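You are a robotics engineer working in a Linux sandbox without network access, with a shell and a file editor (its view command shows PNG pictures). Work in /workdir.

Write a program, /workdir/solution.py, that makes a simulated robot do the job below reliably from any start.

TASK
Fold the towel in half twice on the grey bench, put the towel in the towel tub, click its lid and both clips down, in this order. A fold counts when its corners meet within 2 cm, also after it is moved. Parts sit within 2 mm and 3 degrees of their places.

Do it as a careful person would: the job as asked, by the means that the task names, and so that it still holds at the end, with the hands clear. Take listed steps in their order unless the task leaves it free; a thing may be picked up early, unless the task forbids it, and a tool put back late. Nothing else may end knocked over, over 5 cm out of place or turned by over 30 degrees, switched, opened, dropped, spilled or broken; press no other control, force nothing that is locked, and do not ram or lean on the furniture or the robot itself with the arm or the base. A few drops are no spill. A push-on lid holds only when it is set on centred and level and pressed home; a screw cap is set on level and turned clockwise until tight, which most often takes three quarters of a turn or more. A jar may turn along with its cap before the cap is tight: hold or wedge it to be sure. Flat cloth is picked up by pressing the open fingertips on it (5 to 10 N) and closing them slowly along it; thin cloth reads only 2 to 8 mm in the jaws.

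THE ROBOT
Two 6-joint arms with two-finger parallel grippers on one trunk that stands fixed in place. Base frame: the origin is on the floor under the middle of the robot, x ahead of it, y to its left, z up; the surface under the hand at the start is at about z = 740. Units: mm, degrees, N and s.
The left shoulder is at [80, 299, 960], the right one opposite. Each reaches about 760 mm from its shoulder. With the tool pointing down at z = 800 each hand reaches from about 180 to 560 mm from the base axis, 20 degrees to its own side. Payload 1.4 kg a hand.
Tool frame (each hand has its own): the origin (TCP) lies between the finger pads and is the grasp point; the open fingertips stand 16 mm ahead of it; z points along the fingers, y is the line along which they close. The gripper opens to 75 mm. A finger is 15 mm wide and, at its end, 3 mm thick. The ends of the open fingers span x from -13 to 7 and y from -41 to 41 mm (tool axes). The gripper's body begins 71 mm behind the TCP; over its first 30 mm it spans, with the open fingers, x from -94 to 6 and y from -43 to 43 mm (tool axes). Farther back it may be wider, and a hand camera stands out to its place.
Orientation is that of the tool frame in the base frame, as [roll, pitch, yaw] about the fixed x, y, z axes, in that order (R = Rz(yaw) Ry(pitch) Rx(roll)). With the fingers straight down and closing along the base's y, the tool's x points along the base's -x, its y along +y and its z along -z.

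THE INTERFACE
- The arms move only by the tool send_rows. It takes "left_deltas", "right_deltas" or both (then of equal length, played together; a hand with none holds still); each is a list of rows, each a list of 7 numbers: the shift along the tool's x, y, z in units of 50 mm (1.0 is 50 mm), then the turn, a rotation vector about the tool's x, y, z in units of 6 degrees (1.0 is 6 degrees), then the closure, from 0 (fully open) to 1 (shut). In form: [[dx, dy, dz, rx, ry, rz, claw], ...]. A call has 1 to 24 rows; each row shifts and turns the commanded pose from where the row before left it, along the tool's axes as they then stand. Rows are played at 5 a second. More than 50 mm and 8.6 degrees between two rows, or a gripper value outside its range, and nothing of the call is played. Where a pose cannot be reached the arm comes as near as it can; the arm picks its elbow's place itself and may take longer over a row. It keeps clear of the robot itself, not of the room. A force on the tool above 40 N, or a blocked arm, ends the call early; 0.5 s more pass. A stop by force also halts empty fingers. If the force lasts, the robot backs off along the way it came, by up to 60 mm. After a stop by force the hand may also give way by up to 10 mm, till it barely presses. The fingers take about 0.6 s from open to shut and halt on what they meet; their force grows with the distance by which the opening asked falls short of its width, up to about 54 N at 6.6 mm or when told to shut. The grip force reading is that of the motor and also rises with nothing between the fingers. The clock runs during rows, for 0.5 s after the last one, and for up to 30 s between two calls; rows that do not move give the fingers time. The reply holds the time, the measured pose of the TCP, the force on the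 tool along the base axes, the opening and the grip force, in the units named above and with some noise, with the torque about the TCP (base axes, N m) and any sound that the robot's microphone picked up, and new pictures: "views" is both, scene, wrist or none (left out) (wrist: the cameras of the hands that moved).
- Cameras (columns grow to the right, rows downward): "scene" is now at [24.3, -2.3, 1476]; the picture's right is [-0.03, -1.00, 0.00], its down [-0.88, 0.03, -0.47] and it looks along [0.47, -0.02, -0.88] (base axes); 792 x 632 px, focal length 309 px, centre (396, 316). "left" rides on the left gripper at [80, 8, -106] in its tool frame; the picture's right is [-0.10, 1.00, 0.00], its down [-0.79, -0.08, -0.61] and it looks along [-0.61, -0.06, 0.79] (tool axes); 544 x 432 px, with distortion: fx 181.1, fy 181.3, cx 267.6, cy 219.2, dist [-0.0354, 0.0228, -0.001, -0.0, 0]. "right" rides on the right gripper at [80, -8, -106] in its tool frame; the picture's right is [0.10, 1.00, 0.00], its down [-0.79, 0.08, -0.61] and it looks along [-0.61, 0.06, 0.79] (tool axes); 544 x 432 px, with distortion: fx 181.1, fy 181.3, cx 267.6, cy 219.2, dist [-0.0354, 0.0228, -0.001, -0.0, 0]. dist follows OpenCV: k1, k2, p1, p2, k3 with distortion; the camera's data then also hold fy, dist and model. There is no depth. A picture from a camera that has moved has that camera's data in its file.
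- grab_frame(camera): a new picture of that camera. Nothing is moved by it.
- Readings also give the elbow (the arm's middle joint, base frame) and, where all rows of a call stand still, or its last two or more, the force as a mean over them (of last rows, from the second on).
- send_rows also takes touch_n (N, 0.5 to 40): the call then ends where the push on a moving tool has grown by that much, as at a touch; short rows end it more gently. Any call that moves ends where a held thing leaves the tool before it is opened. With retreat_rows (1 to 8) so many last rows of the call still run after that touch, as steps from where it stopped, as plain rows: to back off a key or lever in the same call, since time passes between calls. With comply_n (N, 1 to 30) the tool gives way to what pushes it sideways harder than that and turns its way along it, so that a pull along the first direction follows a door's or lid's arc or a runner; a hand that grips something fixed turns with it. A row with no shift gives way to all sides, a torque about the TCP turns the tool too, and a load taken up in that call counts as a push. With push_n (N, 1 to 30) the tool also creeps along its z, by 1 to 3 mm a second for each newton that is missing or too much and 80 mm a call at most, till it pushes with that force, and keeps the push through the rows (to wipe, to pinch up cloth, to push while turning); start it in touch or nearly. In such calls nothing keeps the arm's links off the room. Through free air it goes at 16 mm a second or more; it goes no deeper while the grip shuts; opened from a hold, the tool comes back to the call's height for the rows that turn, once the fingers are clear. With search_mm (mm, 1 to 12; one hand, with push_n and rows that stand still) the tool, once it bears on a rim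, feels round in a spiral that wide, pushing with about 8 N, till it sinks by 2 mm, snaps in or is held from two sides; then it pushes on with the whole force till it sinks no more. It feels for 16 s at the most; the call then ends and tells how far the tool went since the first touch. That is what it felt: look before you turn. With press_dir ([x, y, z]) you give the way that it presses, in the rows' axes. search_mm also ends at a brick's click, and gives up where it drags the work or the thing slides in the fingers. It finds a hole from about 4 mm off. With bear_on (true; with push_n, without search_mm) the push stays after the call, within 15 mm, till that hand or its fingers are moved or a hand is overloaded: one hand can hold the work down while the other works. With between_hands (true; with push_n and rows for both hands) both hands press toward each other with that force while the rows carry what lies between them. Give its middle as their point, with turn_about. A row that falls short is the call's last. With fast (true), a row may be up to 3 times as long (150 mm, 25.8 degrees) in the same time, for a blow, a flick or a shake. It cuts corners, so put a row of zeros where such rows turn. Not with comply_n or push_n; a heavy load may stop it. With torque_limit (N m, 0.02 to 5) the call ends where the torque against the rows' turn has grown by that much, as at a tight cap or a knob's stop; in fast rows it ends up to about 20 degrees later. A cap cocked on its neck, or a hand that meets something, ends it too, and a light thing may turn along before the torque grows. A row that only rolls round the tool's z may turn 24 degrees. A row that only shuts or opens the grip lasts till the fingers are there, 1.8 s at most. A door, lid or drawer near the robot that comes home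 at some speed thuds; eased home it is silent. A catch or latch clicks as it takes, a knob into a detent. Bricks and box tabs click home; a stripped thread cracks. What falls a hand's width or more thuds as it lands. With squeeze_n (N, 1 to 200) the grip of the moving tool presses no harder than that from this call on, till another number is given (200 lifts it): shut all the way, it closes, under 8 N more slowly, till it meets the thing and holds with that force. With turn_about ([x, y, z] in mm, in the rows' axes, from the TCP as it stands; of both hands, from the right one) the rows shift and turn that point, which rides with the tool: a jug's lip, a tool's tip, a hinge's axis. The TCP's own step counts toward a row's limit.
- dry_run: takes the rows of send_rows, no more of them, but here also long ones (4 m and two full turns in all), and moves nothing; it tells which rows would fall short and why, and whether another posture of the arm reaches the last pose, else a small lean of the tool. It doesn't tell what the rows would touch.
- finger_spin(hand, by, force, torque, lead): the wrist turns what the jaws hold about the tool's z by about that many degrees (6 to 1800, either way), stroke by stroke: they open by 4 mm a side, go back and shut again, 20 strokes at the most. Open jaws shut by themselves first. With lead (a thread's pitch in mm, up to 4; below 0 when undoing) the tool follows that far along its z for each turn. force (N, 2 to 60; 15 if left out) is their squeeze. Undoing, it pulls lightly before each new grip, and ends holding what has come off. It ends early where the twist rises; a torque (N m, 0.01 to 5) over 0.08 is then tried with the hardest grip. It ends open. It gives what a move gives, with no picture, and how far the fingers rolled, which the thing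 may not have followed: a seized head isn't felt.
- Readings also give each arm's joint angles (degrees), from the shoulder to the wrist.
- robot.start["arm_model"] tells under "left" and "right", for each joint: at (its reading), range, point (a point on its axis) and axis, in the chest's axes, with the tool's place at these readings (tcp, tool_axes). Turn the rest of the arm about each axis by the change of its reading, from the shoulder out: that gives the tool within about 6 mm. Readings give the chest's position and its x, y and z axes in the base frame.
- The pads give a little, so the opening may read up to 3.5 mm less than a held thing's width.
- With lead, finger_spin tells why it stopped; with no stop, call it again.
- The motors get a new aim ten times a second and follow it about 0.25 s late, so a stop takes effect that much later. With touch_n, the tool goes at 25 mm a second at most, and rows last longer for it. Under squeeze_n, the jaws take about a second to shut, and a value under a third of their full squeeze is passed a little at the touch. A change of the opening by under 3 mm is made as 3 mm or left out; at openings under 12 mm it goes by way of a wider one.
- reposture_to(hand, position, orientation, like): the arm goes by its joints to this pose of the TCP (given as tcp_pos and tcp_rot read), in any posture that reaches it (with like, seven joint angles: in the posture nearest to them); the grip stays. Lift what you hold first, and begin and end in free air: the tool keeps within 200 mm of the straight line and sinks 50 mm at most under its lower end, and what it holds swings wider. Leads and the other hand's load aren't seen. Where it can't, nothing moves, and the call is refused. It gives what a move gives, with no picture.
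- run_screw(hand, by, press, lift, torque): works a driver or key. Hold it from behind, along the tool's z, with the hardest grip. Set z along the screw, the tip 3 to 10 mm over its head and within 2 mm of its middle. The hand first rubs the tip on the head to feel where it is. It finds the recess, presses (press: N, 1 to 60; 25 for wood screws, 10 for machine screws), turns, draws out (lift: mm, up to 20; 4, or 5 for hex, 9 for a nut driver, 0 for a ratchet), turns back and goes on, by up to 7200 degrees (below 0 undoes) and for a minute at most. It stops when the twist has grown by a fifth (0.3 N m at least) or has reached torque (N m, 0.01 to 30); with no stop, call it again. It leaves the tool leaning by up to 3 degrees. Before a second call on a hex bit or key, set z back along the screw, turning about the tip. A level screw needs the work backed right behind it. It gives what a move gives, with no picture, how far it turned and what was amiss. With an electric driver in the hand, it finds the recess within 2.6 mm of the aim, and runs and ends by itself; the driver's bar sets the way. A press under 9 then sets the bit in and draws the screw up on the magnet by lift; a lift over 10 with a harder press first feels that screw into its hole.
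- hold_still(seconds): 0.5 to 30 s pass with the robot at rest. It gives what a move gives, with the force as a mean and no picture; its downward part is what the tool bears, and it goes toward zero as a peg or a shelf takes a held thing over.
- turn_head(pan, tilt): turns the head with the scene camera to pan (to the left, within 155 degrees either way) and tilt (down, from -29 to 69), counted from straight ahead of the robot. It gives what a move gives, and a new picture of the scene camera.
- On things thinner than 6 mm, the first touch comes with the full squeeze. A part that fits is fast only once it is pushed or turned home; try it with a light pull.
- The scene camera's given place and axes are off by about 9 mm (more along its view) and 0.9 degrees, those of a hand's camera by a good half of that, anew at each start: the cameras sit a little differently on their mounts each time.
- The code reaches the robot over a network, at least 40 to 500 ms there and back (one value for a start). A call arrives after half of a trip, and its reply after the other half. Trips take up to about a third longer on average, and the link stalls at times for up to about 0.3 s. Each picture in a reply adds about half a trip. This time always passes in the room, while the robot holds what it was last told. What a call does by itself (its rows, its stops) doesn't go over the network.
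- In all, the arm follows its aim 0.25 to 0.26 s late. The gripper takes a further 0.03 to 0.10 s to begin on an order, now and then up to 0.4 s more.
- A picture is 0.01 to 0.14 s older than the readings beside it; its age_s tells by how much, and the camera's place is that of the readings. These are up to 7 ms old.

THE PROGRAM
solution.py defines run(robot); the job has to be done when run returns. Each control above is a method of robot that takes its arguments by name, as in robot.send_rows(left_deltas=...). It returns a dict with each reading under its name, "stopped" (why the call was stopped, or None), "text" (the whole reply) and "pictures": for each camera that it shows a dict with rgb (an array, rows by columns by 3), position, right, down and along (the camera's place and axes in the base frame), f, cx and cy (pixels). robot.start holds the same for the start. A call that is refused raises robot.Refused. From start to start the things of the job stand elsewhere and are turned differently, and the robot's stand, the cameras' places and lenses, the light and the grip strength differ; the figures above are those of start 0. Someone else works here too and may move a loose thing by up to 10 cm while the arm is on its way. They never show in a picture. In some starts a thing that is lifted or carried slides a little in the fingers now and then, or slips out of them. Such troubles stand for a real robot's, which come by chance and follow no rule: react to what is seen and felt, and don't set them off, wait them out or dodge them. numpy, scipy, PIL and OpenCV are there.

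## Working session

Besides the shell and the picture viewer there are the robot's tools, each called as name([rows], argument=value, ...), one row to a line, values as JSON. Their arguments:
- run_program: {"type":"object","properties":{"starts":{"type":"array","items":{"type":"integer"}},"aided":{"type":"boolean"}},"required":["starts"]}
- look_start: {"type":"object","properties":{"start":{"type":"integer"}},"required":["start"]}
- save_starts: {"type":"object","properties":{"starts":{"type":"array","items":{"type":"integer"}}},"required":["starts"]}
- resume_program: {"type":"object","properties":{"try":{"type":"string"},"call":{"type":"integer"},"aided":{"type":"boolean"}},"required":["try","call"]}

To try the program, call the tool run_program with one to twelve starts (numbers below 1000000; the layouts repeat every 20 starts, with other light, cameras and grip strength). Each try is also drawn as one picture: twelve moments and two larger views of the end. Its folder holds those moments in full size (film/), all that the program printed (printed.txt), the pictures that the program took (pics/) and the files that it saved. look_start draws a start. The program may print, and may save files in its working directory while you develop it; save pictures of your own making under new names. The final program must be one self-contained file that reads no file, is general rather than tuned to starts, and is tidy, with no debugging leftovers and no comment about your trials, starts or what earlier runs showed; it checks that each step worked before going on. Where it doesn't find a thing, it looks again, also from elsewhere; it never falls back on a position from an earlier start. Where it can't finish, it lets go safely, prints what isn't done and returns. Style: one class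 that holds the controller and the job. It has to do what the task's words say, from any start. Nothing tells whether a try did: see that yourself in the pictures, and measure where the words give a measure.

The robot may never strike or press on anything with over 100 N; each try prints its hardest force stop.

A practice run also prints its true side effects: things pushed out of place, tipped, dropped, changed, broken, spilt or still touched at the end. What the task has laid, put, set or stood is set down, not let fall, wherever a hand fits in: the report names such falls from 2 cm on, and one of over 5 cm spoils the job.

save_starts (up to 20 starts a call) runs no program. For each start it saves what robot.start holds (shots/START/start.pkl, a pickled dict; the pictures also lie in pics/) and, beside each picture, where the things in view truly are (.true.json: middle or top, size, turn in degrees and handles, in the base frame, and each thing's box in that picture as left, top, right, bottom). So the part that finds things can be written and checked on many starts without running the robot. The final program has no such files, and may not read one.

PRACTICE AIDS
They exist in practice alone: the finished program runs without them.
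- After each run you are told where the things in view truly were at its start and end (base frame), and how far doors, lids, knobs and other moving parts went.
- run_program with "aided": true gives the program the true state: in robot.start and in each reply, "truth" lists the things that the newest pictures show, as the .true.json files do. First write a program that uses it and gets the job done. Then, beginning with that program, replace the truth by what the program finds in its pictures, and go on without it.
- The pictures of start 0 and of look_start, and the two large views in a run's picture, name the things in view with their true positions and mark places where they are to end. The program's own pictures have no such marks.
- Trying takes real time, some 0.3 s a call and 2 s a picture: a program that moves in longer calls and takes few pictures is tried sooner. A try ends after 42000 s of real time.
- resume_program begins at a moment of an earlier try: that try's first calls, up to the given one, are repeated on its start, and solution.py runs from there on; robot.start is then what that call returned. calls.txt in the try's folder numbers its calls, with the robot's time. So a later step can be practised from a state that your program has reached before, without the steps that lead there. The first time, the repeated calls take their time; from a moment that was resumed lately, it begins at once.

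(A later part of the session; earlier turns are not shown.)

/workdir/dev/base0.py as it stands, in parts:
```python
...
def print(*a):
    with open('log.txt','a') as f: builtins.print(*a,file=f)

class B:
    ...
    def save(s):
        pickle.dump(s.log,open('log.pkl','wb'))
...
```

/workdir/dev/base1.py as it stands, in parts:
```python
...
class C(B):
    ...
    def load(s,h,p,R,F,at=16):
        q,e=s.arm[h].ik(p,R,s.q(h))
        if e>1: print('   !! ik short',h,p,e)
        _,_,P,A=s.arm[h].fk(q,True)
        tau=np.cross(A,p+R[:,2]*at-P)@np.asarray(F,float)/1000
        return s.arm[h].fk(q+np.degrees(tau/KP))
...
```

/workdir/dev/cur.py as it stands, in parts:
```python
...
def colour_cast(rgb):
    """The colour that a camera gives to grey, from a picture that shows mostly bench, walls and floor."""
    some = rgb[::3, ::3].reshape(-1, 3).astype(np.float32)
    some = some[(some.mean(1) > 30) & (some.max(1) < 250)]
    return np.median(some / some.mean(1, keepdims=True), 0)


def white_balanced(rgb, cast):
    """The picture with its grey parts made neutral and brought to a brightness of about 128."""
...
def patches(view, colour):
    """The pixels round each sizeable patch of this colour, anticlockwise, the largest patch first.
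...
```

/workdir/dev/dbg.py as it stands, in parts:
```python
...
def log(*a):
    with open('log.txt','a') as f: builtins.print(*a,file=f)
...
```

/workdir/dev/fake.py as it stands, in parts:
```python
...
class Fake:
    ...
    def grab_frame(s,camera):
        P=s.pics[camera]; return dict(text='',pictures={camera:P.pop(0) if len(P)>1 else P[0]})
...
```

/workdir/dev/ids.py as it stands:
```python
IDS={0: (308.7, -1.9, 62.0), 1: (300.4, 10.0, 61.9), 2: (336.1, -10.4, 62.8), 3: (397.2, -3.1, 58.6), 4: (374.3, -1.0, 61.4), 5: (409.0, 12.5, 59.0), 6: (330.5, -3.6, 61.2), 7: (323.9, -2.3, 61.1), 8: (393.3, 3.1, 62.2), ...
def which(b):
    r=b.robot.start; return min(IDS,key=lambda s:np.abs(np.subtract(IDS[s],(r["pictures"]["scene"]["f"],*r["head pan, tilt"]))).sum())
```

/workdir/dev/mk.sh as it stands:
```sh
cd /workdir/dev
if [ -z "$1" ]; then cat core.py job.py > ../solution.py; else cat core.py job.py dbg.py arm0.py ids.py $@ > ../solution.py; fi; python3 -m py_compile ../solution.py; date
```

```bash
cd /workdir/dev; sed -n '/#4[0-9] t.* second_fold/,/take_handle/p' ../runs/094_start4011/log.txt | grep -v "refine\|find_bench\|box" | cut -c1-170 | tail -32
```

```text
    see_folded ((401 223 6.0) 179)
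#48 t109 r395 slide_folded  r(399 -212 21.4) e2 o74.8 | 
#50 t118 r468 slide_folded  r(398 -282 25.7) e4 o74.8 | d 8 7 3 14 x10 c0(474 -370 737) c3(473 -372 735) top 755
#51 t121 r471 see_folded  r(425 -319 109) e1 o74.8 | 
    see_folded ((408 -21.7 6.0) 1.9)
#54 t126 r476 take_tub  l(632 251 130) e4 o43.8 | 
#56 t129 r479 take_tub  l(643 310 37) e4 o2.5 | tub(653 186 769 -9.0 0)
#57 t132 r482 take_hems  r(426 -387 1.2) e2 o74.8 | 
#58 t137 r498 take_hems  r(426 -353 -1.6) e3 o22.8 | d 7 4 6 14 x12 c0(473 -371 740) c3(471 -372 734) top 755 tub(652 186 769 -9.0 0)
#59 t140 r509 take_hems  r(426 -351 3.4) e3 o15.5 | d 17 5 7 27 x24 c0(473 -372 750) c3(470 -374 743) top 764
#60 t142 r519 take_hems  r(427 -386 2.4) e1 o29.5 | d 9 7 3 16 x11 c0(475 -370 733) c3(474 -372 731) top 755
#61 t145 r525 see_folded  r(432 -320 111) e2 o75.0 | tub(652 187 769 -9.0 0)
    see_folded ((409 -24.7 6.0) 2.2)
#63 t147 r528 slide_folded  r(401 -298 22.1) e2 o75.0 | 
#64 t151 r546 slide_folded  r(402 -290 26.3) e4 o75.0 | d 9 7 2 16 x11 c0(475 -369 738) c3(474 -370 736) top 755
#65 t153 r548 see_folded  r(433 -325 108) e3 o75.0 | 
    see_folded ((410 -16.9 6.0) 0.33)
#67 t155 r552 take_hems  r(427 -389 0.94) e1 o75.0 | 
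#68 t160 r564 take_hems  r(427 -358 -1.0) e1 o24.2 | d 8 6 3 15 x10 c0(476 -370 738) c3(474 -371 736) top 755
#69 t163 r582 take_hems  r(428 -359 -2.2) e2 o4.5 | d 9 3 3 13 x11 c0(471 -380 730) c3(470 -378 728) top 755
#70 t164 r588 take_hems  r(428 -352 22.1) e3 o4.5 | d 12 3 8 21 x19 c0(471 -374 756) c3(468 -373 748) top 770
    take_hems (427 (17.9 8.4))
#71 t168 r609 take_packet  r(426 -261 246) e6 o4.5 | d 4 5 7 16 x13 c0(471 -271 997) c3(469 -278 994) top 999
    take_packet (167 15.0)
#73 t177 r639 fetch_tub  l(372 8.0 39) e7 o2.5 | d 4 4 8 15 x12 c0(471 -272 998) c3(469 -279 994) top 999 tub(395 -90 769 2.0 0)
#74 t179 r645 release  l(368 11.6 134) e4 o29.5 | d 4 5 7 16 x12 c0(471 -272 998) c3(469 -279 995) top 1000
#76 t183 r657 park  l(260 558 239) e3 o29.5 | d 5 5 7 16 x12 c0(471 -273 998) c3(469 -279 995) top 1000
#79 t188 r673 lay_packet  r(454 -74 250) e3 o4.5 | d 5 4 19 24 x22 c0(443 -19.0 1000) c3(462 -22.0 998) top 1001
#83 t195 r700 lay_packet  r(346 -73 21.1) e13 o5.0 | d 4 6 9 11 x11 c0(319 -23.0 771) c3(327 -22.0 766) top 771
#85 t198 r710 lay_packet  r(322 -79 96) e4 o30.0 | d 5 4 15 17 x16 c0(300 -20.0 749) c3(315 -20.0 749) top 765 tub(388 -91 769 1.0 0)
#86 t203 r713 park  r(258 -559 239) e2 o30.0 | 
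#88 t209 r717 take_handle  l(389 184 132) e2 o44.5 | 
```

```bash
cd /workdir/dev; cat > l5.py <<'E'
import pickle,sys,glob,re,numpy as np
from multiprocessing import Pool
def one(d):
    try: L=pickle.load(open(d+'/log.pkl','rb'))[0]
    except Exception: return None
    if L[0][2]['t']>0 or not L[0][2].get('truth'): return None
    txt=open(d+'/log.txt').read(); ph={int(a):b for a,b in re.findall(r'#(\d+) t\d+ r\d+ (\w+)',txt)}; last={}; out=[]
    for i,(n,k,r) in enumerate(L):
        for x in r.get('truth') or []:
            if x['name'] in('blue tub lid','towel tub','crumpled t-shirt') and 'centre' in x:
                c=np.array(x['centre']); o,j=last.get(x['name'],(c,i)); last[x['name']]=c,i
                names=[ph[m] for m in sorted(ph) if j<m<=i] or [ph.get(min([m for m in ph if m>=i],default=0))]
                if np.abs(c-o).max()>14 and not set(names)&{'fetch_tub','set_lid','slide_tub','put_lid_on'}: out.append('%s %s %s %s'%(d[14:],x['name'],(c-o).astype(int),'/'.join(dict.fromkeys(map(str,names)))))
    return out
R=[r for r in Pool(6).map(one,sorted(glob.glob('/workdir/runs/0[4-9]*_start*'))) if r is not None]
print(len(R)); print(*[l for r in R for l in r],sep='\n')
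E
python3 l5.py | cut -c1-130
```

```text
120
048_start201 towel tub [-32 -86   0] take_tub
052_start222 blue tub lid [-37 -61   0] drag_towel
052_start230 towel tub [ 4 15  0] release
052_start230 blue tub lid [ 4 15  0] release
052_start236 blue tub lid [-39  49   0] drag_towel
052_start237 towel tub [-28 -86   0] take_tub
053_start259 towel tub [-27 -71   0] take_tub
054_start270 blue tub lid [ 1 84  0] drag_towel
074_start284 towel tub [ 7 21  0] release
074_start284 blue tub lid [ 7 21  0] release
074_start290 towel tub [ 5 19  0] release
074_start290 blue tub lid [ 5 19  0] release
074_start295 blue tub lid [73 26  0] take_handle
074_start297 towel tub [ 5 19  0] release
074_start297 blue tub lid [ 5 19  0] release
077_start300 towel tub [ -9 -30   0] take_tub
077_start309 towel tub [ 3 19  0] release
077_start309 blue tub lid [ 3 19  0] release
077_start311 towel tub [-22 -56   0] take_tub
077_start313 blue tub lid [-10  49   0] drag_towel
078_start312 blue tub lid [ 0 50  0] drag_towel
078_start333 towel tub [  1 -65   0] take_tub
078_start334 towel tub [ 20 -73   0] take_tub
088_start3049 towel tub [ 2 15  0] release
088_start3049 blue tub lid [ 2 15  0] release
088_start503063 towel tub [ 1 19  0] release
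088_start503063 blue tub lid [ 1 19  0] release
094_start4002 blue tub lid [29 -9  0] take_handle
094_start4010 blue tub lid [-30  72   0] drag_towel
094_start4014 blue tub lid [-33 -29   0] drag_towel
094_start4019 blue tub lid [72 -5  0] take_handle
```

```bash
cd /workdir/dev; sh mk.sh; cp ../solution.py clean_095.py; awk 'length>120' ../solution.py; md5sum ../solution.py; ls ../runs | grep -c "start50[01][0-9]$"; diff clean_093.py clean_095.py
```

```text
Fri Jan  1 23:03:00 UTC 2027
4766dbc96cb35c6001ce009b09f9d9a0  ../solution.py
0
616c616,618
<         """Take the lid's rough place from its blue outline, and its turn from its yellow clips."""
---
>         """Take the lid's rough place from its blue outline, and its turn from its yellow clips.
> 
>         The robot's trunk may hide its near part, so it is measured from its far edge."""
618c620
<         if not outlines or not 0.6 < area(outlines[0]) / (LID_SIZE[0] * LID_SIZE[1]) < 1.4:
---
>         if not outlines or not 0.25 < area(outlines[0]) / (LID_SIZE[0] * LID_SIZE[1]) < 1.4:
620c622,623
<         centre, _, yaw = cv2.minAreaRect(np.float32(outlines[0][:, :2]))
---
>         centre, yaw, (depth, _) = box_round(outlines[0])
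>         centre = (centre + toward(yaw) * min(0, depth - LID_SIZE[1]) / 2)[:2]
629c632
<         return self.spot_lid(view, height) and self.refine(view, ("lid",), (4, 2, 2))
---
>         return self.spot_lid(view, height) and self.refine(view, ("lid",), (5, 3, 2, 2))
```

run_program(starts=[5010,5011,5012,5013,5014,5015,5016,5017,5018,5019])

```text
start 5010: the program ran to its end; ended at 263 s after 118 calls; force stops 0; side effects: none; picture: runs/095_start5010/film.png
truly, at the start (base frame, mm): towel middle [401.0, -167.0, 742.0], its own corners [[258.0, -343.0, 743.0], [539.0, -343.0, 741.0], [550.0, 8.0, 741.0], [255.0, 10.0, 741.0]], 93% lying open; grey bench top [469.0, 300.0, 740.0], turned -90.0 degrees; towel tub top [584.0, 193.0, 744.0], turned 93.0 degrees; towel tub middle [584.0, 193.0, 769.0], turned 93.0 degrees; blue tub lid middle [340.0, 162.0, 758.0], turned -87.0 degrees; right tub clip middle [347.0, 30.0, 754.0], turned to 99.9 degrees (shut 0.0, open 100.0); left tub clip middle [334.0, 294.0, 754.0], turned to 99.9 degrees (shut 0.0, open 100.0); crumpled t-shirt middle [372.0, 495.0, 770.0], its own corners (two of the hem, then the upper outer ends) [[295.0, 515.0, 742.0], [361.0, 466.0, 744.0], [360.0, 409.0, 741.0], [317.0, 584.0, 741.0]], the middle of its top edge [471.0, 470.0, 749.0], 18% lying open
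truly, at the end (base frame, mm): grey bench top [469.0, 300.0, 740.0], turned -90.0 degrees; towel tub middle [570.0, 193.0, 769.0], turned 93.0 degrees; blue tub lid middle [570.0, 193.0, 808.0], turned -87.0 degrees; crumpled t-shirt middle [372.0, 495.0, 770.0], its own corners (two of the hem, then the upper outer ends) [[295.0, 515.0, 742.0], [361.0, 466.0, 744.0], [360.0, 409.0, 741.0], [317.0, 584.0, 741.0]], the middle of its top edge [471.0, 470.0, 749.0], 18% lying open; folded orange t-shirt middle [372.0, 785.0, 771.0], turned -89.0 degrees; folded orange t-shirt middle [381.0, 778.0, 750.0], turned -91.0 degrees; left tub clip middle [563.0, 313.0, 785.0], turned to -0.0 degrees (shut 0.0, open 100.0)
truly, parts that move: right tub clip turns from 0 (shut) to 100 (open) degrees: 99.9 at the start, -0 to 99.9 on the way, -0 at the end; left tub clip turns from 0 (shut) to 100 (open) degrees: 99.9 at the start, -0 to 99.9 on the way, -0 at the end
The towel lies folded in the tub, and the lid and both clips are down.

start 5011: the program ran to its end; ended at 366 s after 156 calls; force stops 0; side effects: none; picture: runs/095_start5011/film.png
truly, at the start (base frame, mm): towel middle [461.0, -158.0, 742.0], its own corners [[324.0, -340.0, 743.0], [605.0, -330.0, 741.0], [604.0, 22.0, 741.0], [309.0, 13.0, 741.0]], 94% lying open; grey bench top [519.0, 300.0, 740.0], turned -90.0 degrees; towel tub top [653.0, 190.0, 744.0], turned -9.0 degrees; towel tub middle [653.0, 190.0, 769.0], turned -9.0 degrees; blue tub lid middle [387.0, 178.0, 758.0], turned -91.0 degrees; right tub clip middle [384.0, 46.0, 754.0], turned to 99.9 degrees (shut 0.0, open 100.0); left tub clip middle [389.0, 311.0, 754.0], turned to 99.9 degrees (shut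 0.0, open 100.0); crumpled t-shirt middle [422.0, 495.0, 770.0], its own corners (two of the hem, then the upper outer ends) [[345.0, 515.0, 742.0], [411.0, 466.0, 744.0], [410.0, 409.0, 741.0], [367.0, 584.0, 741.0]], the middle of its top edge [521.0, 470.0, 749.0], 18% lying open
truly, at the end (base frame, mm): grey bench top [519.0, 300.0, 740.0], turned -90.0 degrees; towel tub middle [645.0, 175.0, 769.0], turned -11.0 degrees; blue tub lid middle [645.0, 175.0, 808.0], turned -10.0 degrees; crumpled t-shirt middle [422.0, 495.0, 770.0], its own corners (two of the hem, then the upper outer ends) [[345.0, 515.0, 742.0], [411.0, 466.0, 744.0], [410.0, 409.0, 741.0], [367.0, 584.0, 741.0]], the middle of its top edge [521.0, 470.0, 749.0], 18% lying open; folded orange t-shirt middle [422.0, 785.0, 771.0], turned -89.0 degrees; folded orange t-shirt middle [431.0, 778.0, 750.0], turned -91.0 degrees
truly, parts that move: right tub clip turns from 0 (shut) to 100 (open) degrees: 99.9 at the start, -0 to 99.9 on the way, -0 at the end; left tub clip turns from 0 (shut) to 100 (open) degrees: 99.9 at the start, -0 to 99.9 on the way, -0 at the end; mailer front wall turns from 90 (shut) to 0 (open) degrees: 0 at the start, 0 to 0 on the way, 0 at the end
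The towel lies folded in the tub, and the lid and both clips are down.

start 5012: the program ran to its end; ended at 373 s after 159 calls; force stops 0; side effects: none; picture: runs/095_start5012/film.png
truly, at the start (base frame, mm): towel middle [360.0, -105.0, 742.0], its own corners [[204.0, -270.0, 743.0], [483.0, -292.0, 741.0], [522.0, 57.0, 741.0], [228.0, 82.0, 741.0]], 94% lying open; grey bench top [469.0, 350.0, 740.0], turned -90.0 degrees; towel tub top [602.0, 313.0, 744.0], turned -81.0 degrees; towel tub middle [602.0, 313.0, 769.0], turned -81.0 degrees; blue tub lid middle [350.0, 229.0, 758.0], turned -92.0 degrees; left tub clip middle [355.0, 362.0, 754.0], turned to 99.9 degrees (shut 0.0, open 100.0); right tub clip middle [345.0, 97.0, 754.0], turned to 99.9 degrees (shut 0.0, open 100.0); crumpled t-shirt middle [372.0, 545.0, 770.0], its own corners (two of the hem, then the upper outer ends) [[295.0, 565.0, 742.0], [361.0, 516.0, 744.0], [360.0, 459.0, 741.0], [317.0, 634.0, 741.0]], the middle of its top edge [471.0, 520.0, 749.0], 18% lying open
truly, at the end (base frame, mm): grey bench top [469.0, 350.0, 740.0], turned -90.0 degrees; towel tub middle [586.0, 318.0, 769.0], turned -81.0 degrees; blue tub lid middle [586.0, 318.0, 808.0], turned -80.0 degrees; crumpled t-shirt middle [372.0, 545.0, 770.0], its own corners (two of the hem, then the upper outer ends) [[295.0, 565.0, 742.0], [361.0, 516.0, 744.0], [360.0, 459.0, 741.0], [317.0, 634.0, 741.0]], the middle of its top edge [471.0, 520.0, 749.0], 18% lying open; folded orange t-shirt middle [372.0, 835.0, 771.0], turned -89.0 degrees; folded orange t-shirt middle [381.0, 828.0, 750.0], turned -91.0 degrees; left tub clip middle [566.0, 436.0, 785.0], turned to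 -0.0 degrees (shut 0.0, open 100.0)
truly, parts that move: left tub clip turns from 0 (shut) to 100 (open) degrees: 99.9 at the start, -0 to 99.9 on the way, -0 at the end; right tub clip turns from 0 (shut) to 100 (open) degrees: 99.9 at the start, -0 to 99.9 on the way, -0 at the end
The towel lies folded in the tub, and the lid and both clips are down.

start 5013: the program ran to its end; ended at 330 s after 120 calls; force stops 0; side effects: none; picture: runs/095_start5013/film.png
truly, at the start (base frame, mm): towel middle [405.0, -31.0, 742.0], its own corners [[252.0, -199.0, 743.0], [532.0, -215.0, 741.0], [564.0, 135.0, 741.0], [270.0, 153.0, 741.0]], 94% lying open; grey bench top [519.0, 400.0, 740.0], turned -90.0 degrees; towel tub top [643.0, 328.0, 744.0], turned -7.0 degrees; towel tub middle [643.0, 328.0, 769.0], turned -7.0 degrees; blue tub lid middle [387.0, 296.0, 758.0], turned -92.0 degrees; right tub clip middle [382.0, 163.0, 754.0], turned to 99.9 degrees (shut 0.0, open 100.0); left tub clip middle [392.0, 428.0, 754.0], turned to 99.9 degrees (shut 0.0, open 100.0); crumpled t-shirt middle [422.0, 595.0, 770.0], its own corners (two of the hem, then the upper outer ends) [[345.0, 615.0, 742.0], [411.0, 566.0, 744.0], [410.0, 509.0, 741.0], [367.0, 684.0, 741.0]], the middle of its top edge [521.0, 570.0, 749.0], 18% lying open
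truly, at the end (base frame, mm): grey bench top [519.0, 400.0, 740.0], turned -90.0 degrees; towel tub middle [627.0, 328.0, 769.0], turned -6.0 degrees; blue tub lid middle [627.0, 328.0, 808.0], turned -6.0 degrees; crumpled t-shirt middle [422.0, 595.0, 770.0], its own corners (two of the hem, then the upper outer ends) [[345.0, 615.0, 742.0], [411.0, 566.0, 744.0], [410.0, 509.0, 741.0], [367.0, 684.0, 741.0]], the middle of its top edge [521.0, 570.0, 749.0], 18% lying open; left tub clip middle [507.0, 341.0, 785.0], turned to -0.0 degrees (shut 0.0, open 100.0); folded orange t-shirt middle [422.0, 885.0, 771.0], turned -89.0 degrees; folded orange t-shirt middle [431.0, 878.0, 750.0], turned -91.0 degrees
truly, parts that move: right tub clip turns from 0 (shut) to 100 (open) degrees: 99.9 at the start, -0 to 99.9 on the way, -0 at the end; left tub clip turns from 0 (shut) to 100 (open) degrees: 99.9 at the start, -0 to 99.9 on the way, -0 at the end; mailer front wall turns from 90 (shut) to 0 (open) degrees: 0 at the start, 0 to 0 on the way, 0 at the end
The towel lies folded in the tub, and the lid and both clips are down.

start 5014: the program ran to its end; ended at 330 s after 143 calls; force stops 0; side effects: none; picture: runs/095_start5014/film.png
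truly, at the start (base frame, mm): towel middle [414.0, -149.0, 742.0], its own corners [[266.0, -321.0, 743.0], [546.0, -330.0, 741.0], [569.0, 21.0, 741.0], [274.0, 32.0, 741.0]], 94% lying open; grey bench top [519.0, 300.0, 740.0], turned -90.0 degrees; towel tub top [643.0, 203.0, 744.0], turned -171.0 degrees; towel tub middle [643.0, 203.0, 769.0], turned -171.0 degrees; blue tub lid middle [380.0, 209.0, 758.0], turned -91.0 degrees; crumpled t-shirt middle [422.0, 495.0, 770.0], its own corners (two of the hem, then the upper outer ends) [[345.0, 515.0, 742.0], [411.0, 466.0, 744.0], [410.0, 409.0, 741.0], [367.0, 584.0, 741.0]], the middle of its top edge [521.0, 470.0, 749.0], 18% lying open; right tub clip middle [378.0, 76.0, 754.0], turned to 99.9 degrees (shut 0.0, open 100.0); left tub clip middle [383.0, 341.0, 754.0], turned to 99.9 degrees (shut 0.0, open 100.0); folded orange t-shirt middle [422.0, 785.0, 771.0], turned -89.0 degrees; folded orange t-shirt middle [431.0, 778.0, 750.0], turned -91.0 degrees
truly, at the end (base frame, mm): grey bench top [519.0, 300.0, 740.0], turned -90.0 degrees; towel tub middle [634.0, 189.0, 769.0], turned -172.0 degrees; blue tub lid middle [634.0, 189.0, 808.0], turned 8.0 degrees; crumpled t-shirt middle [422.0, 495.0, 770.0], its own corners (two of the hem, then the upper outer ends) [[345.0, 515.0, 742.0], [411.0, 466.0, 744.0], [410.0, 409.0, 741.0], [367.0, 584.0, 741.0]], the middle of its top edge [521.0, 470.0, 749.0], 18% lying open; folded orange t-shirt middle [422.0, 785.0, 771.0], turned -89.0 degrees; folded orange t-shirt middle [431.0, 778.0, 750.0], turned -91.0 degrees
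truly, parts that move: right tub clip turns from 0 (shut) to 100 (open) degrees: 99.9 at the start, -0 to 99.9 on the way, -0 at the end; left tub clip turns from 0 (shut) to 100 (open) degrees: 99.9 at the start, -0 to 99.9 on the way, -0 at the end; mailer front wall turns from 90 (shut) to 0 (open) degrees: 0 at the start, 0 to 0 on the way, 0 at the end
The towel lies folded in the tub, and the lid and both clips are down.

start 5015: the program ran to its end; ended at 274 s after 117 calls; force stops 0; side effects: none; picture: runs/095_start5015/film.png
truly, at the start (base frame, mm): towel middle [518.0, -155.0, 742.0], its own corners [[375.0, -332.0, 743.0], [656.0, -332.0, 741.0], [667.0, 20.0, 741.0], [372.0, 21.0, 741.0]], 94% lying open; grey bench top [569.0, 300.0, 740.0], turned -90.0 degrees; towel tub top [696.0, 251.0, 744.0], turned 6.0 degrees; towel tub middle [696.0, 251.0, 769.0], turned 6.0 degrees; blue tub lid middle [429.0, 185.0, 758.0], turned -84.0 degrees; right tub clip middle [442.0, 53.0, 754.0], turned to 99.9 degrees (shut 0.0, open 100.0); crumpled t-shirt middle [472.0, 495.0, 770.0], its own corners (two of the hem, then the upper outer ends) [[395.0, 515.0, 742.0], [461.0, 466.0, 744.0], [460.0, 409.0, 741.0], [417.0, 584.0, 741.0]], the middle of its top edge [571.0, 470.0, 749.0], 18% lying open; left tub clip middle [416.0, 316.0, 754.0], turned to 99.9 degrees (shut 0.0, open 100.0); folded orange t-shirt middle [472.0, 785.0, 771.0], turned -89.0 degrees; folded orange t-shirt middle [481.0, 778.0, 750.0], turned -91.0 degrees
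truly, at the end (base frame, mm): grey bench top [569.0, 300.0, 740.0], turned -90.0 degrees; towel tub middle [685.0, 247.0, 769.0], turned 6.0 degrees; blue tub lid middle [685.0, 247.0, 808.0], turned 6.0 degrees; crumpled t-shirt middle [472.0, 495.0, 770.0], its own corners (two of the hem, then the upper outer ends) [[395.0, 515.0, 742.0], [461.0, 466.0, 744.0], [460.0, 409.0, 741.0], [417.0, 584.0, 741.0]], the middle of its top edge [571.0, 470.0, 749.0], 18% lying open; folded orange t-shirt middle [472.0, 785.0, 771.0], turned -89.0 degrees; folded orange t-shirt middle [481.0, 778.0, 750.0], turned -91.0 degrees
truly, parts that move: right tub clip turns from 0 (shut) to 100 (open) degrees: 99.9 at the start, -0 to 99.9 on the way, -0 at the end; left tub clip turns from 0 (shut) to 100 (open) degrees: 99.9 at the start, -0 to 99.9 on the way, -0 at the end; mailer right front ear turns from 90 (shut) to 0 (open) degrees: -0 at the start, -0 to -0 on the way, -0 at the end; mailer front wall turns from 90 (shut) to 0 (open) degrees: 0 at the start, 0 to 0 on the way, 0 at the end
The towel lies folded in the tub, and the lid and both clips are down.

start 5016: the program ran to its end; ended at 254 s after 112 calls; force stops 0; side effects: none; picture: runs/095_start5016/film.png
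truly, at the start (base frame, mm): towel middle [395.0, -116.0, 742.0], its own corners [[253.0, -294.0, 743.0], [534.0, -292.0, 741.0], [543.0, 59.0, 741.0], [248.0, 59.0, 741.0]], 93% lying open; grey bench top [469.0, 350.0, 740.0], turned -90.0 degrees; towel tub top [600.0, 267.0, 744.0], turned -85.0 degrees; towel tub middle [600.0, 267.0, 769.0], turned -85.0 degrees; blue tub lid middle [336.0, 231.0, 758.0], turned 84.0 degrees; left tub clip middle [322.0, 99.0, 754.0], turned to 99.8 degrees (shut 0.0, open 100.0); right tub clip middle [350.0, 363.0, 754.0], turned to 99.8 degrees (shut 0.0, open 100.0); crumpled t-shirt middle [372.0, 545.0, 770.0], its own corners (two of the hem, then the upper outer ends) [[295.0, 565.0, 742.0], [361.0, 516.0, 744.0], [360.0, 459.0, 741.0], [317.0, 634.0, 741.0]], the middle of its top edge [471.0, 520.0, 749.0], 18% lying open
truly, at the end (base frame, mm): grey bench top [469.0, 350.0, 740.0], turned -90.0 degrees; towel tub middle [586.0, 268.0, 769.0], turned -84.0 degrees; blue tub lid middle [586.0, 268.0, 808.0], turned 96.0 degrees; crumpled t-shirt middle [372.0, 545.0, 770.0], its own corners (two of the hem, then the upper outer ends) [[295.0, 565.0, 742.0], [361.0, 516.0, 744.0], [360.0, 459.0, 741.0], [317.0, 634.0, 741.0]], the middle of its top edge [471.0, 520.0, 749.0], 18% lying open; folded orange t-shirt middle [372.0, 835.0, 771.0], turned -89.0 degrees; folded orange t-shirt middle [381.0, 828.0, 750.0], turned -91.0 degrees; right tub clip middle [574.0, 388.0, 785.0], turned to -0.0 degrees (shut 0.0, open 100.0)
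truly, parts that move: left tub clip turns from 0 (shut) to 100 (open) degrees: 99.8 at the start, -0 to 99.8 on the way, -0 at the end; right tub clip turns from 0 (shut) to 100 (open) degrees: 99.8 at the start, -0 to 99.8 on the way, -0 at the end
The towel lies folded in the tub, and the lid and both clips are down.

start 5017: the program ran to its end; ended at 276 s after 121 calls; force stops 0; side effects: none; picture: runs/095_start5017/film.png
truly, at the start (base frame, mm): towel middle [428.0, -167.0, 742.0], its own corners [[268.0, -328.0, 743.0], [547.0, -357.0, 741.0], [594.0, -9.0, 741.0], [301.0, 23.0, 741.0]], 94% lying open; grey bench top [469.0, 250.0, 740.0], turned -90.0 degrees; towel tub top [607.0, 186.0, 744.0], turned -84.0 degrees; towel tub middle [607.0, 186.0, 769.0], turned -84.0 degrees; blue tub lid middle [346.0, 156.0, 758.0], turned -89.0 degrees; right tub clip middle [349.0, 23.0, 754.0], turned to 99.9 degrees (shut 0.0, open 100.0); crumpled t-shirt middle [372.0, 445.0, 770.0], its own corners (two of the hem, then the upper outer ends) [[295.0, 465.0, 742.0], [361.0, 416.0, 744.0], [360.0, 359.0, 741.0], [317.0, 534.0, 741.0]], the middle of its top edge [471.0, 420.0, 749.0], 18% lying open; left tub clip middle [343.0, 288.0, 754.0], turned to 99.9 degrees (shut 0.0, open 100.0); folded orange t-shirt middle [372.0, 735.0, 771.0], turned -89.0 degrees; folded orange t-shirt middle [381.0, 728.0, 750.0], turned -91.0 degrees
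truly, at the end (base frame, mm): grey bench top [469.0, 250.0, 740.0], turned -90.0 degrees; towel tub middle [596.0, 179.0, 769.0], turned -84.0 degrees; blue tub lid middle [596.0, 179.0, 808.0], turned -83.0 degrees; crumpled t-shirt middle [372.0, 445.0, 770.0], its own corners (two of the hem, then the upper outer ends) [[295.0, 465.0, 742.0], [361.0, 416.0, 744.0], [360.0, 359.0, 741.0], [317.0, 534.0, 741.0]], the middle of its top edge [471.0, 420.0, 749.0], 18% lying open; folded orange t-shirt middle [372.0, 735.0, 771.0], turned -89.0 degrees; folded orange t-shirt middle [381.0, 728.0, 750.0], turned -91.0 degrees
truly, parts that move: right tub clip turns from 0 (shut) to 100 (open) degrees: 99.9 at the start, -0 to 99.9 on the way, -0 at the end; left tub clip turns from 0 (shut) to 100 (open) degrees: 99.9 at the start, -0 to 99.9 on the way, -0 at the end
The towel lies folded in the tub, and the lid and both clips are down.

start 5018: the program ran to its end; ended at 345 s after 142 calls; force stops 0; side effects: none; picture: runs/095_start5018/film.png
truly, at the start (base frame, mm): towel middle [460.0, -4.0, 742.0], its own corners [[305.0, -170.0, 743.0], [585.0, -190.0, 741.0], [621.0, 160.0, 741.0], [327.0, 182.0, 741.0]], 94% lying open; grey bench top [519.0, 450.0, 740.0], turned -90.0 degrees; towel tub top [646.0, 409.0, 744.0], turned -101.0 degrees; towel tub middle [646.0, 409.0, 769.0], turned -101.0 degrees; blue tub lid middle [390.0, 349.0, 758.0], turned -89.0 degrees; right tub clip middle [392.0, 216.0, 754.0], turned to 99.9 degrees (shut 0.0, open 100.0); left tub clip middle [388.0, 482.0, 754.0], turned to 99.9 degrees (shut 0.0, open 100.0); crumpled t-shirt middle [422.0, 645.0, 770.0], its own corners (two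 of the hem, then the upper outer ends) [[345.0, 665.0, 742.0], [411.0, 616.0, 744.0], [410.0, 559.0, 741.0], [367.0, 734.0, 741.0]], the middle of its top edge [521.0, 620.0, 749.0], 18% lying open
truly, at the end (base frame, mm): grey bench top [519.0, 450.0, 740.0], turned -90.0 degrees; towel tub middle [644.0, 402.0, 769.0], turned -100.0 degrees; blue tub lid middle [644.0, 402.0, 808.0], turned -100.0 degrees; crumpled t-shirt middle [422.0, 645.0, 770.0], its own corners (two of the hem, then the upper outer ends) [[345.0, 665.0, 742.0], [411.0, 616.0, 744.0], [410.0, 559.0, 741.0], [367.0, 734.0, 741.0]], the middle of its top edge [521.0, 620.0, 749.0], 18% lying open
truly, parts that move: right tub clip turns from 0 (shut) to 100 (open) degrees: 99.9 at the start, -0 to 99.9 on the way, -0 at the end; left tub clip turns from 0 (shut) to 100 (open) degrees: 99.9 at the start, -0 to 99.9 on the way, -0 at the end; mailer right front ear turns from 90 (shut) to 0 (open) degrees: -0 at the start, -0 to -0 on the way, -0 at the end; mailer front wall turns from 90 (shut) to 0 (open) degrees: 0 at the start, 0 to 0 on the way, 0 at the end
The towel lies folded in the tub, and the lid and both clips are down.

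start 5019: the program ran to its end; ended at 303 s after 126 calls; force stops 0; side effects: none; picture: runs/095_start5019/film.png
truly, at the start (base frame, mm): towel middle [370.0, -190.0, 742.0], its own corners [[233.0, -372.0, 743.0], [513.0, -362.0, 741.0], [513.0, -11.0, 741.0], [218.0, -19.0, 741.0]], 94% lying open; grey bench top [469.0, 250.0, 740.0], turned -90.0 degrees; towel tub top [620.0, 154.0, 744.0], turned -92.0 degrees; towel tub middle [620.0, 154.0, 769.0], turned -92.0 degrees; blue tub lid middle [355.0, 149.0, 758.0], turned -92.0 degrees; crumpled t-shirt middle [372.0, 445.0, 770.0], its own corners (two of the hem, then the upper outer ends) [[295.0, 465.0, 742.0], [361.0, 416.0, 744.0], [360.0, 359.0, 741.0], [317.0, 534.0, 741.0]], the middle of its top edge [471.0, 420.0, 749.0], 18% lying open; right tub clip middle [351.0, 17.0, 754.0], turned to 99.9 degrees (shut 0.0, open 100.0); left tub clip middle [359.0, 282.0, 754.0], turned to 99.9 degrees (shut 0.0, open 100.0); folded orange t-shirt middle [372.0, 735.0, 771.0], turned -89.0 degrees; folded orange t-shirt middle [381.0, 728.0, 750.0], turned -91.0 degrees
truly, at the end (base frame, mm): grey bench top [469.0, 250.0, 740.0], turned -90.0 degrees; towel tub middle [606.0, 148.0, 769.0], turned -92.0 degrees; blue tub lid middle [606.0, 148.0, 808.0], turned -92.0 degrees; crumpled t-shirt middle [372.0, 445.0, 770.0], its own corners (two of the hem, then the upper outer ends) [[295.0, 465.0, 742.0], [361.0, 416.0, 744.0], [360.0, 359.0, 741.0], [317.0, 534.0, 741.0]], the middle of its top edge [471.0, 420.0, 749.0], 18% lying open; folded orange t-shirt middle [372.0, 735.0, 771.0], turned -89.0 degrees; folded orange t-shirt middle [381.0, 728.0, 750.0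], turned -91.0 degrees
truly, parts that move: right tub clip turns from 0 (shut) to 100 (open) degrees: 99.9 at the start, -0 to 99.9 on the way, -0 at the end; left tub clip turns from 0 (shut) to 100 (open) degrees: 99.9 at the start, -0 to 99.9 on the way, -0 at the end
The towel lies folded in the tub, and the lid and both clips are down.
```

```bash
cd /workdir/dev; cat > l6.py <<'E'
import glob,sys,json,numpy as np
from PIL import Image,ImageDraw
import cur as S
ims=[]
for d in sorted(glob.glob(f'/workdir/runs/{sys.argv[1]}_start*')):
    fs=sorted(glob.glob(d+'/pics/*.png')); seq=''.join(f.split('_')[-1][0] for f in fs); print(d[-4:],seq,open(d+'/calls.txt').read().split('\n')[-2])
    best=None
    for f in fs:
        if 'scene' in f:
            im=np.array(Image.open(f).convert('RGB')); v=dict(image=S.white_balanced(im,S.colour_cast(im))); p=S.patches(v,'green')
            if p and S.cv2.contourArea(p[0])>2000: best=f,p[0].mean(0)
    f,(x,y)=best; im=Image.open(f).convert('RGB').crop((int(x-70),int(y-65),int(x+70),int(y+65))).resize((350,325),Image.BICUBIC); ImageDraw.Draw(im).text((3,3),d[-4:]+' '+f[-13:],fill='red'); ims.append(im)
W=Image.new('RGB',(350*5,325*((len(ims)+4)//5)))
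for i,im in enumerate(ims): W.paste(im,(i%5*350,i//5*325))
W.save('/workdir/pics/z.png')
E
cat core.py job.py > cur.py; python3 l6.py 095
cat > measure.py <<'E'
import numpy as np
from scipy.spatial.distance import pdist


def run(robot):
    seen = {}
    for reply in (robot.start, robot.hold_still(seconds=0.5), robot.grab_frame(camera="scene")):
        seen.update({x["name"]: x for x in reply.get("truth") or []})
    if "towel" not in seen:
        print("no towel among", list(seen))
        return
    corners = np.array(seen["towel"]["own_corners"])
    print("corners", corners.tolist(), "widest gap %.1f" % pdist(corners).max(), "top", seen["towel"]["top_z"])
E
```

```text
5010 lrsslrlrlrllllrrrrrrrsllssslllslslslllrlll 118 263.1 s send_rows
5011 lrsslrlrlrlrllrllrlrlrlrllrrrrrrrrsllssslllslslslllrlll 156 365.7 s send_rows
5012 lrsslrlrlrrlrrrrrrrrrrslrrrrrrrlssslllslslslllrlll 159 373.0 s send_rows
5013 lrsslrlrlrlrrlrrrrrrrsllssslllslslslllrlll 120 329.3 s send_rows
5014 lrsslrlrlrlllrllrlrlrlrrrrrrrrsllssslllslslslllrlll 143 330.0 s send_rows
5015 lrsslrlrlrlrlrrrrrrrsllssslllslslslllrlll 117 274.2 s send_rows
5016 lrsslrlrlrlrrrrrrrsllssslllslslslllrlll 112 254.1 s send_rows
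5017 lrsslrlrlrllrrrrrrrsllsssllslllslslslllrlll 121 276.3 s send_rows
5018 lrsslrlrlrlrlrllrlrrlrlllrrrrrrsllssslllslslslllrlll 142 344.4 s send_rows
5019 lrsslrlrlrllrllllrrrrrrrsllssslllslslslllrlll 126 302.7 s send_rows
```

View /workdir/pics/z.png

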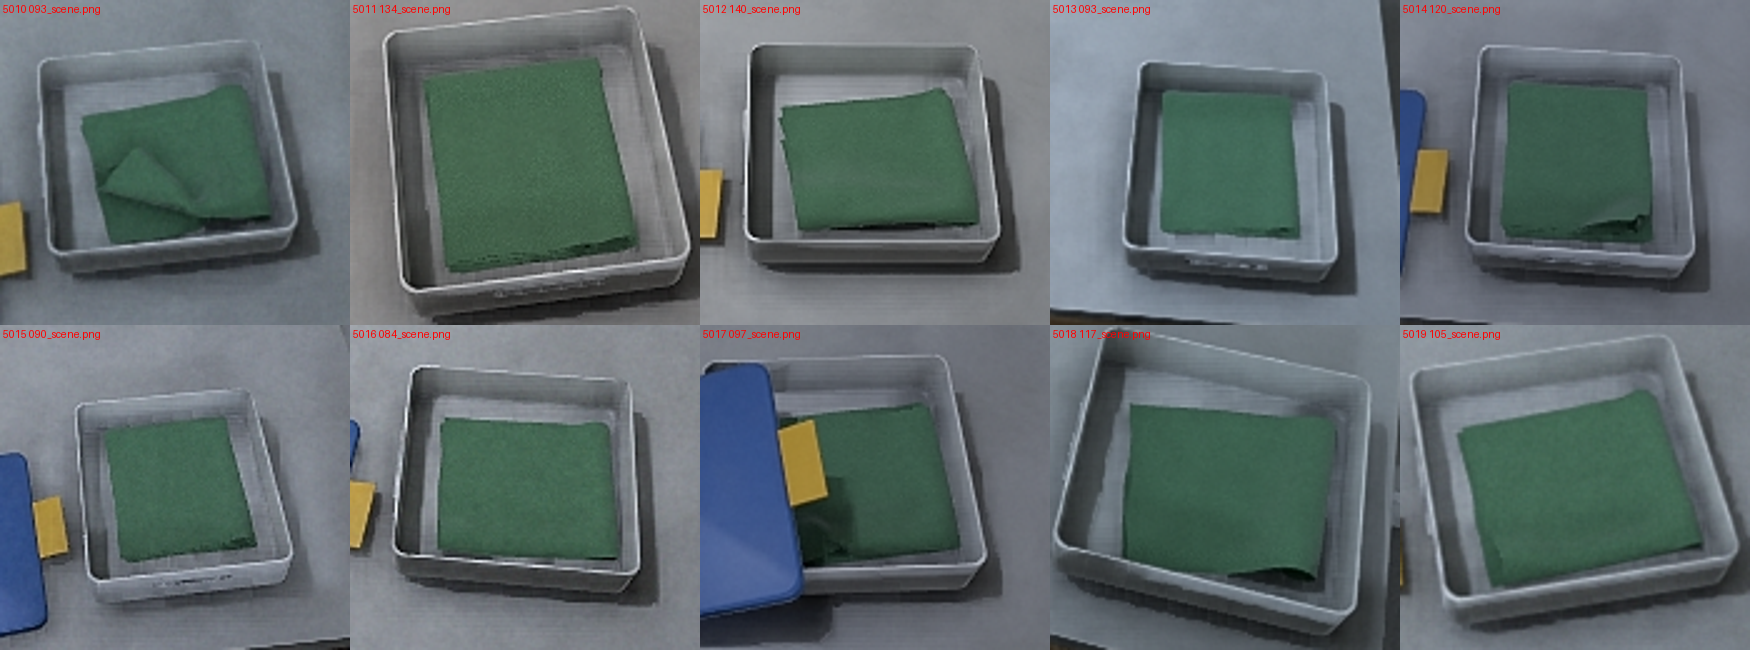

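```bash
cd /workdir/dev; cp measure.py ../solution.py
```

```text
(no output)
```

resume_program(try="095_start5010", call=118, aided=true)

```text
start 5010: the program ran to its end; ended at 264 s after 2 calls; force stops 0; side effects: none; picture: runs/096_start5010/film.png
truly, at the start (base frame, mm): towel middle [401.0, -167.0, 742.0], its own corners [[258.0, -343.0, 743.0], [539.0, -343.0, 741.0], [550.0, 8.0, 741.0], [255.0, 10.0, 741.0]], 93% lying open; grey bench top [469.0, 300.0, 740.0], turned -90.0 degrees; towel tub top [584.0, 193.0, 744.0], turned 93.0 degrees; towel tub middle [584.0, 193.0, 769.0], turned 93.0 degrees; blue tub lid middle [340.0, 162.0, 758.0], turned -87.0 degrees; right tub clip middle [347.0, 30.0, 754.0], turned to 99.9 degrees (shut 0.0, open 100.0); left tub clip middle [334.0, 294.0, 754.0], turned to 99.9 degrees (shut 0.0, open 100.0); crumpled t-shirt middle [372.0, 495.0, 770.0], its own corners (two of the hem, then the upper outer ends) [[295.0, 515.0, 742.0], [361.0, 466.0, 744.0], [360.0, 409.0, 741.0], [317.0, 584.0, 741.0]], the middle of its top edge [471.0, 470.0, 749.0], 18% lying open
truly, at the end (base frame, mm): towel middle [570.0, 176.0, 751.0], its own corners [[625.0, 267.0, 749.0], [619.0, 273.0, 745.0], [618.0, 270.0, 752.0], [626.0, 271.0, 752.0]], 25% lying open; grey bench top [469.0, 300.0, 740.0], turned -90.0 degrees; towel tub top [570.0, 193.0, 744.0], turned 93.0 degrees; towel tub middle [570.0, 193.0, 769.0], turned 93.0 degrees; blue tub lid middle [570.0, 193.0, 808.0], turned -87.0 degrees; crumpled t-shirt middle [372.0, 495.0, 770.0], its own corners (two of the hem, then the upper outer ends) [[295.0, 515.0, 742.0], [361.0, 466.0, 744.0], [360.0, 409.0, 741.0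], [317.0, 584.0, 741.0]], the middle of its top edge [471.0, 470.0, 749.0], 18% lying open; folded orange t-shirt middle [372.0, 785.0, 771.0], turned -89.0 degrees; folded orange t-shirt middle [381.0, 778.0, 750.0], turned -91.0 degrees; left tub clip middle [563.0, 313.0, 785.0], turned to -0.0 degrees (shut 0.0, open 100.0)
truly, parts that move: right tub clip turns from 0 (shut) to 100 (open) degrees: 99.9 at the start, -0 to 99.9 on the way, -0 at the end; left tub clip turns from 0 (shut) to 100 (open) degrees: 99.9 at the start, -0 to 99.9 on the way, -0 at the end
corners [[625.0, 267.0, 749.0], [619.0, 273.0, 745.0], [618.0, 270.0, 752.0], [626.0, 271.0, 752.0]] widest gap 10.1 top 782.0
```

```bash
cd /workdir/dev; cp clean_095.py ../solution.py; cat > l7.py <<'E'
import glob,sys,json,numpy as np
from PIL import Image,ImageDraw
import cur as S
from multiprocessing import Pool
def one(d):
    best=None
    for f in sorted(glob.glob(d+'/pics/*scene.png'))[2:]:
        im=np.array(Image.open(f).convert('RGB')); v=dict(image=S.white_balanced(im,S.colour_cast(im))); p=S.patches(v,'green')
        if p and S.cv2.contourArea(p[0])>2600: best=f,p[0].mean(0),np.sqrt(S.cv2.contourArea(p[0]))*0.72
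    if not best: return None
    f,(x,y),r=best; im=Image.open(f).convert('RGB').crop((int(x-r),int(y-r),int(x+r),int(y+r))).resize((170,170),Image.BICUBIC); ImageDraw.Draw(im).text((3,3),d.split('/')[-1].replace('start',''),fill='red'); return im
ims=[i for i in Pool(6).map(one,[d for b in sys.argv[1:] for d in sorted(glob.glob(f'/workdir/runs/{b}_start*'))]) if i]
n=11; W=Image.new('RGB',(170*n,170*((len(ims)+n-1)//n)))
for i,im in enumerate(ims): W.paste(im,(i%n*170,i//n*170))
W.save('/workdir/pics/z.png')
E
python3 l7.py 074 077 078 079 088 093 094 095
```

```text
(no output)
```

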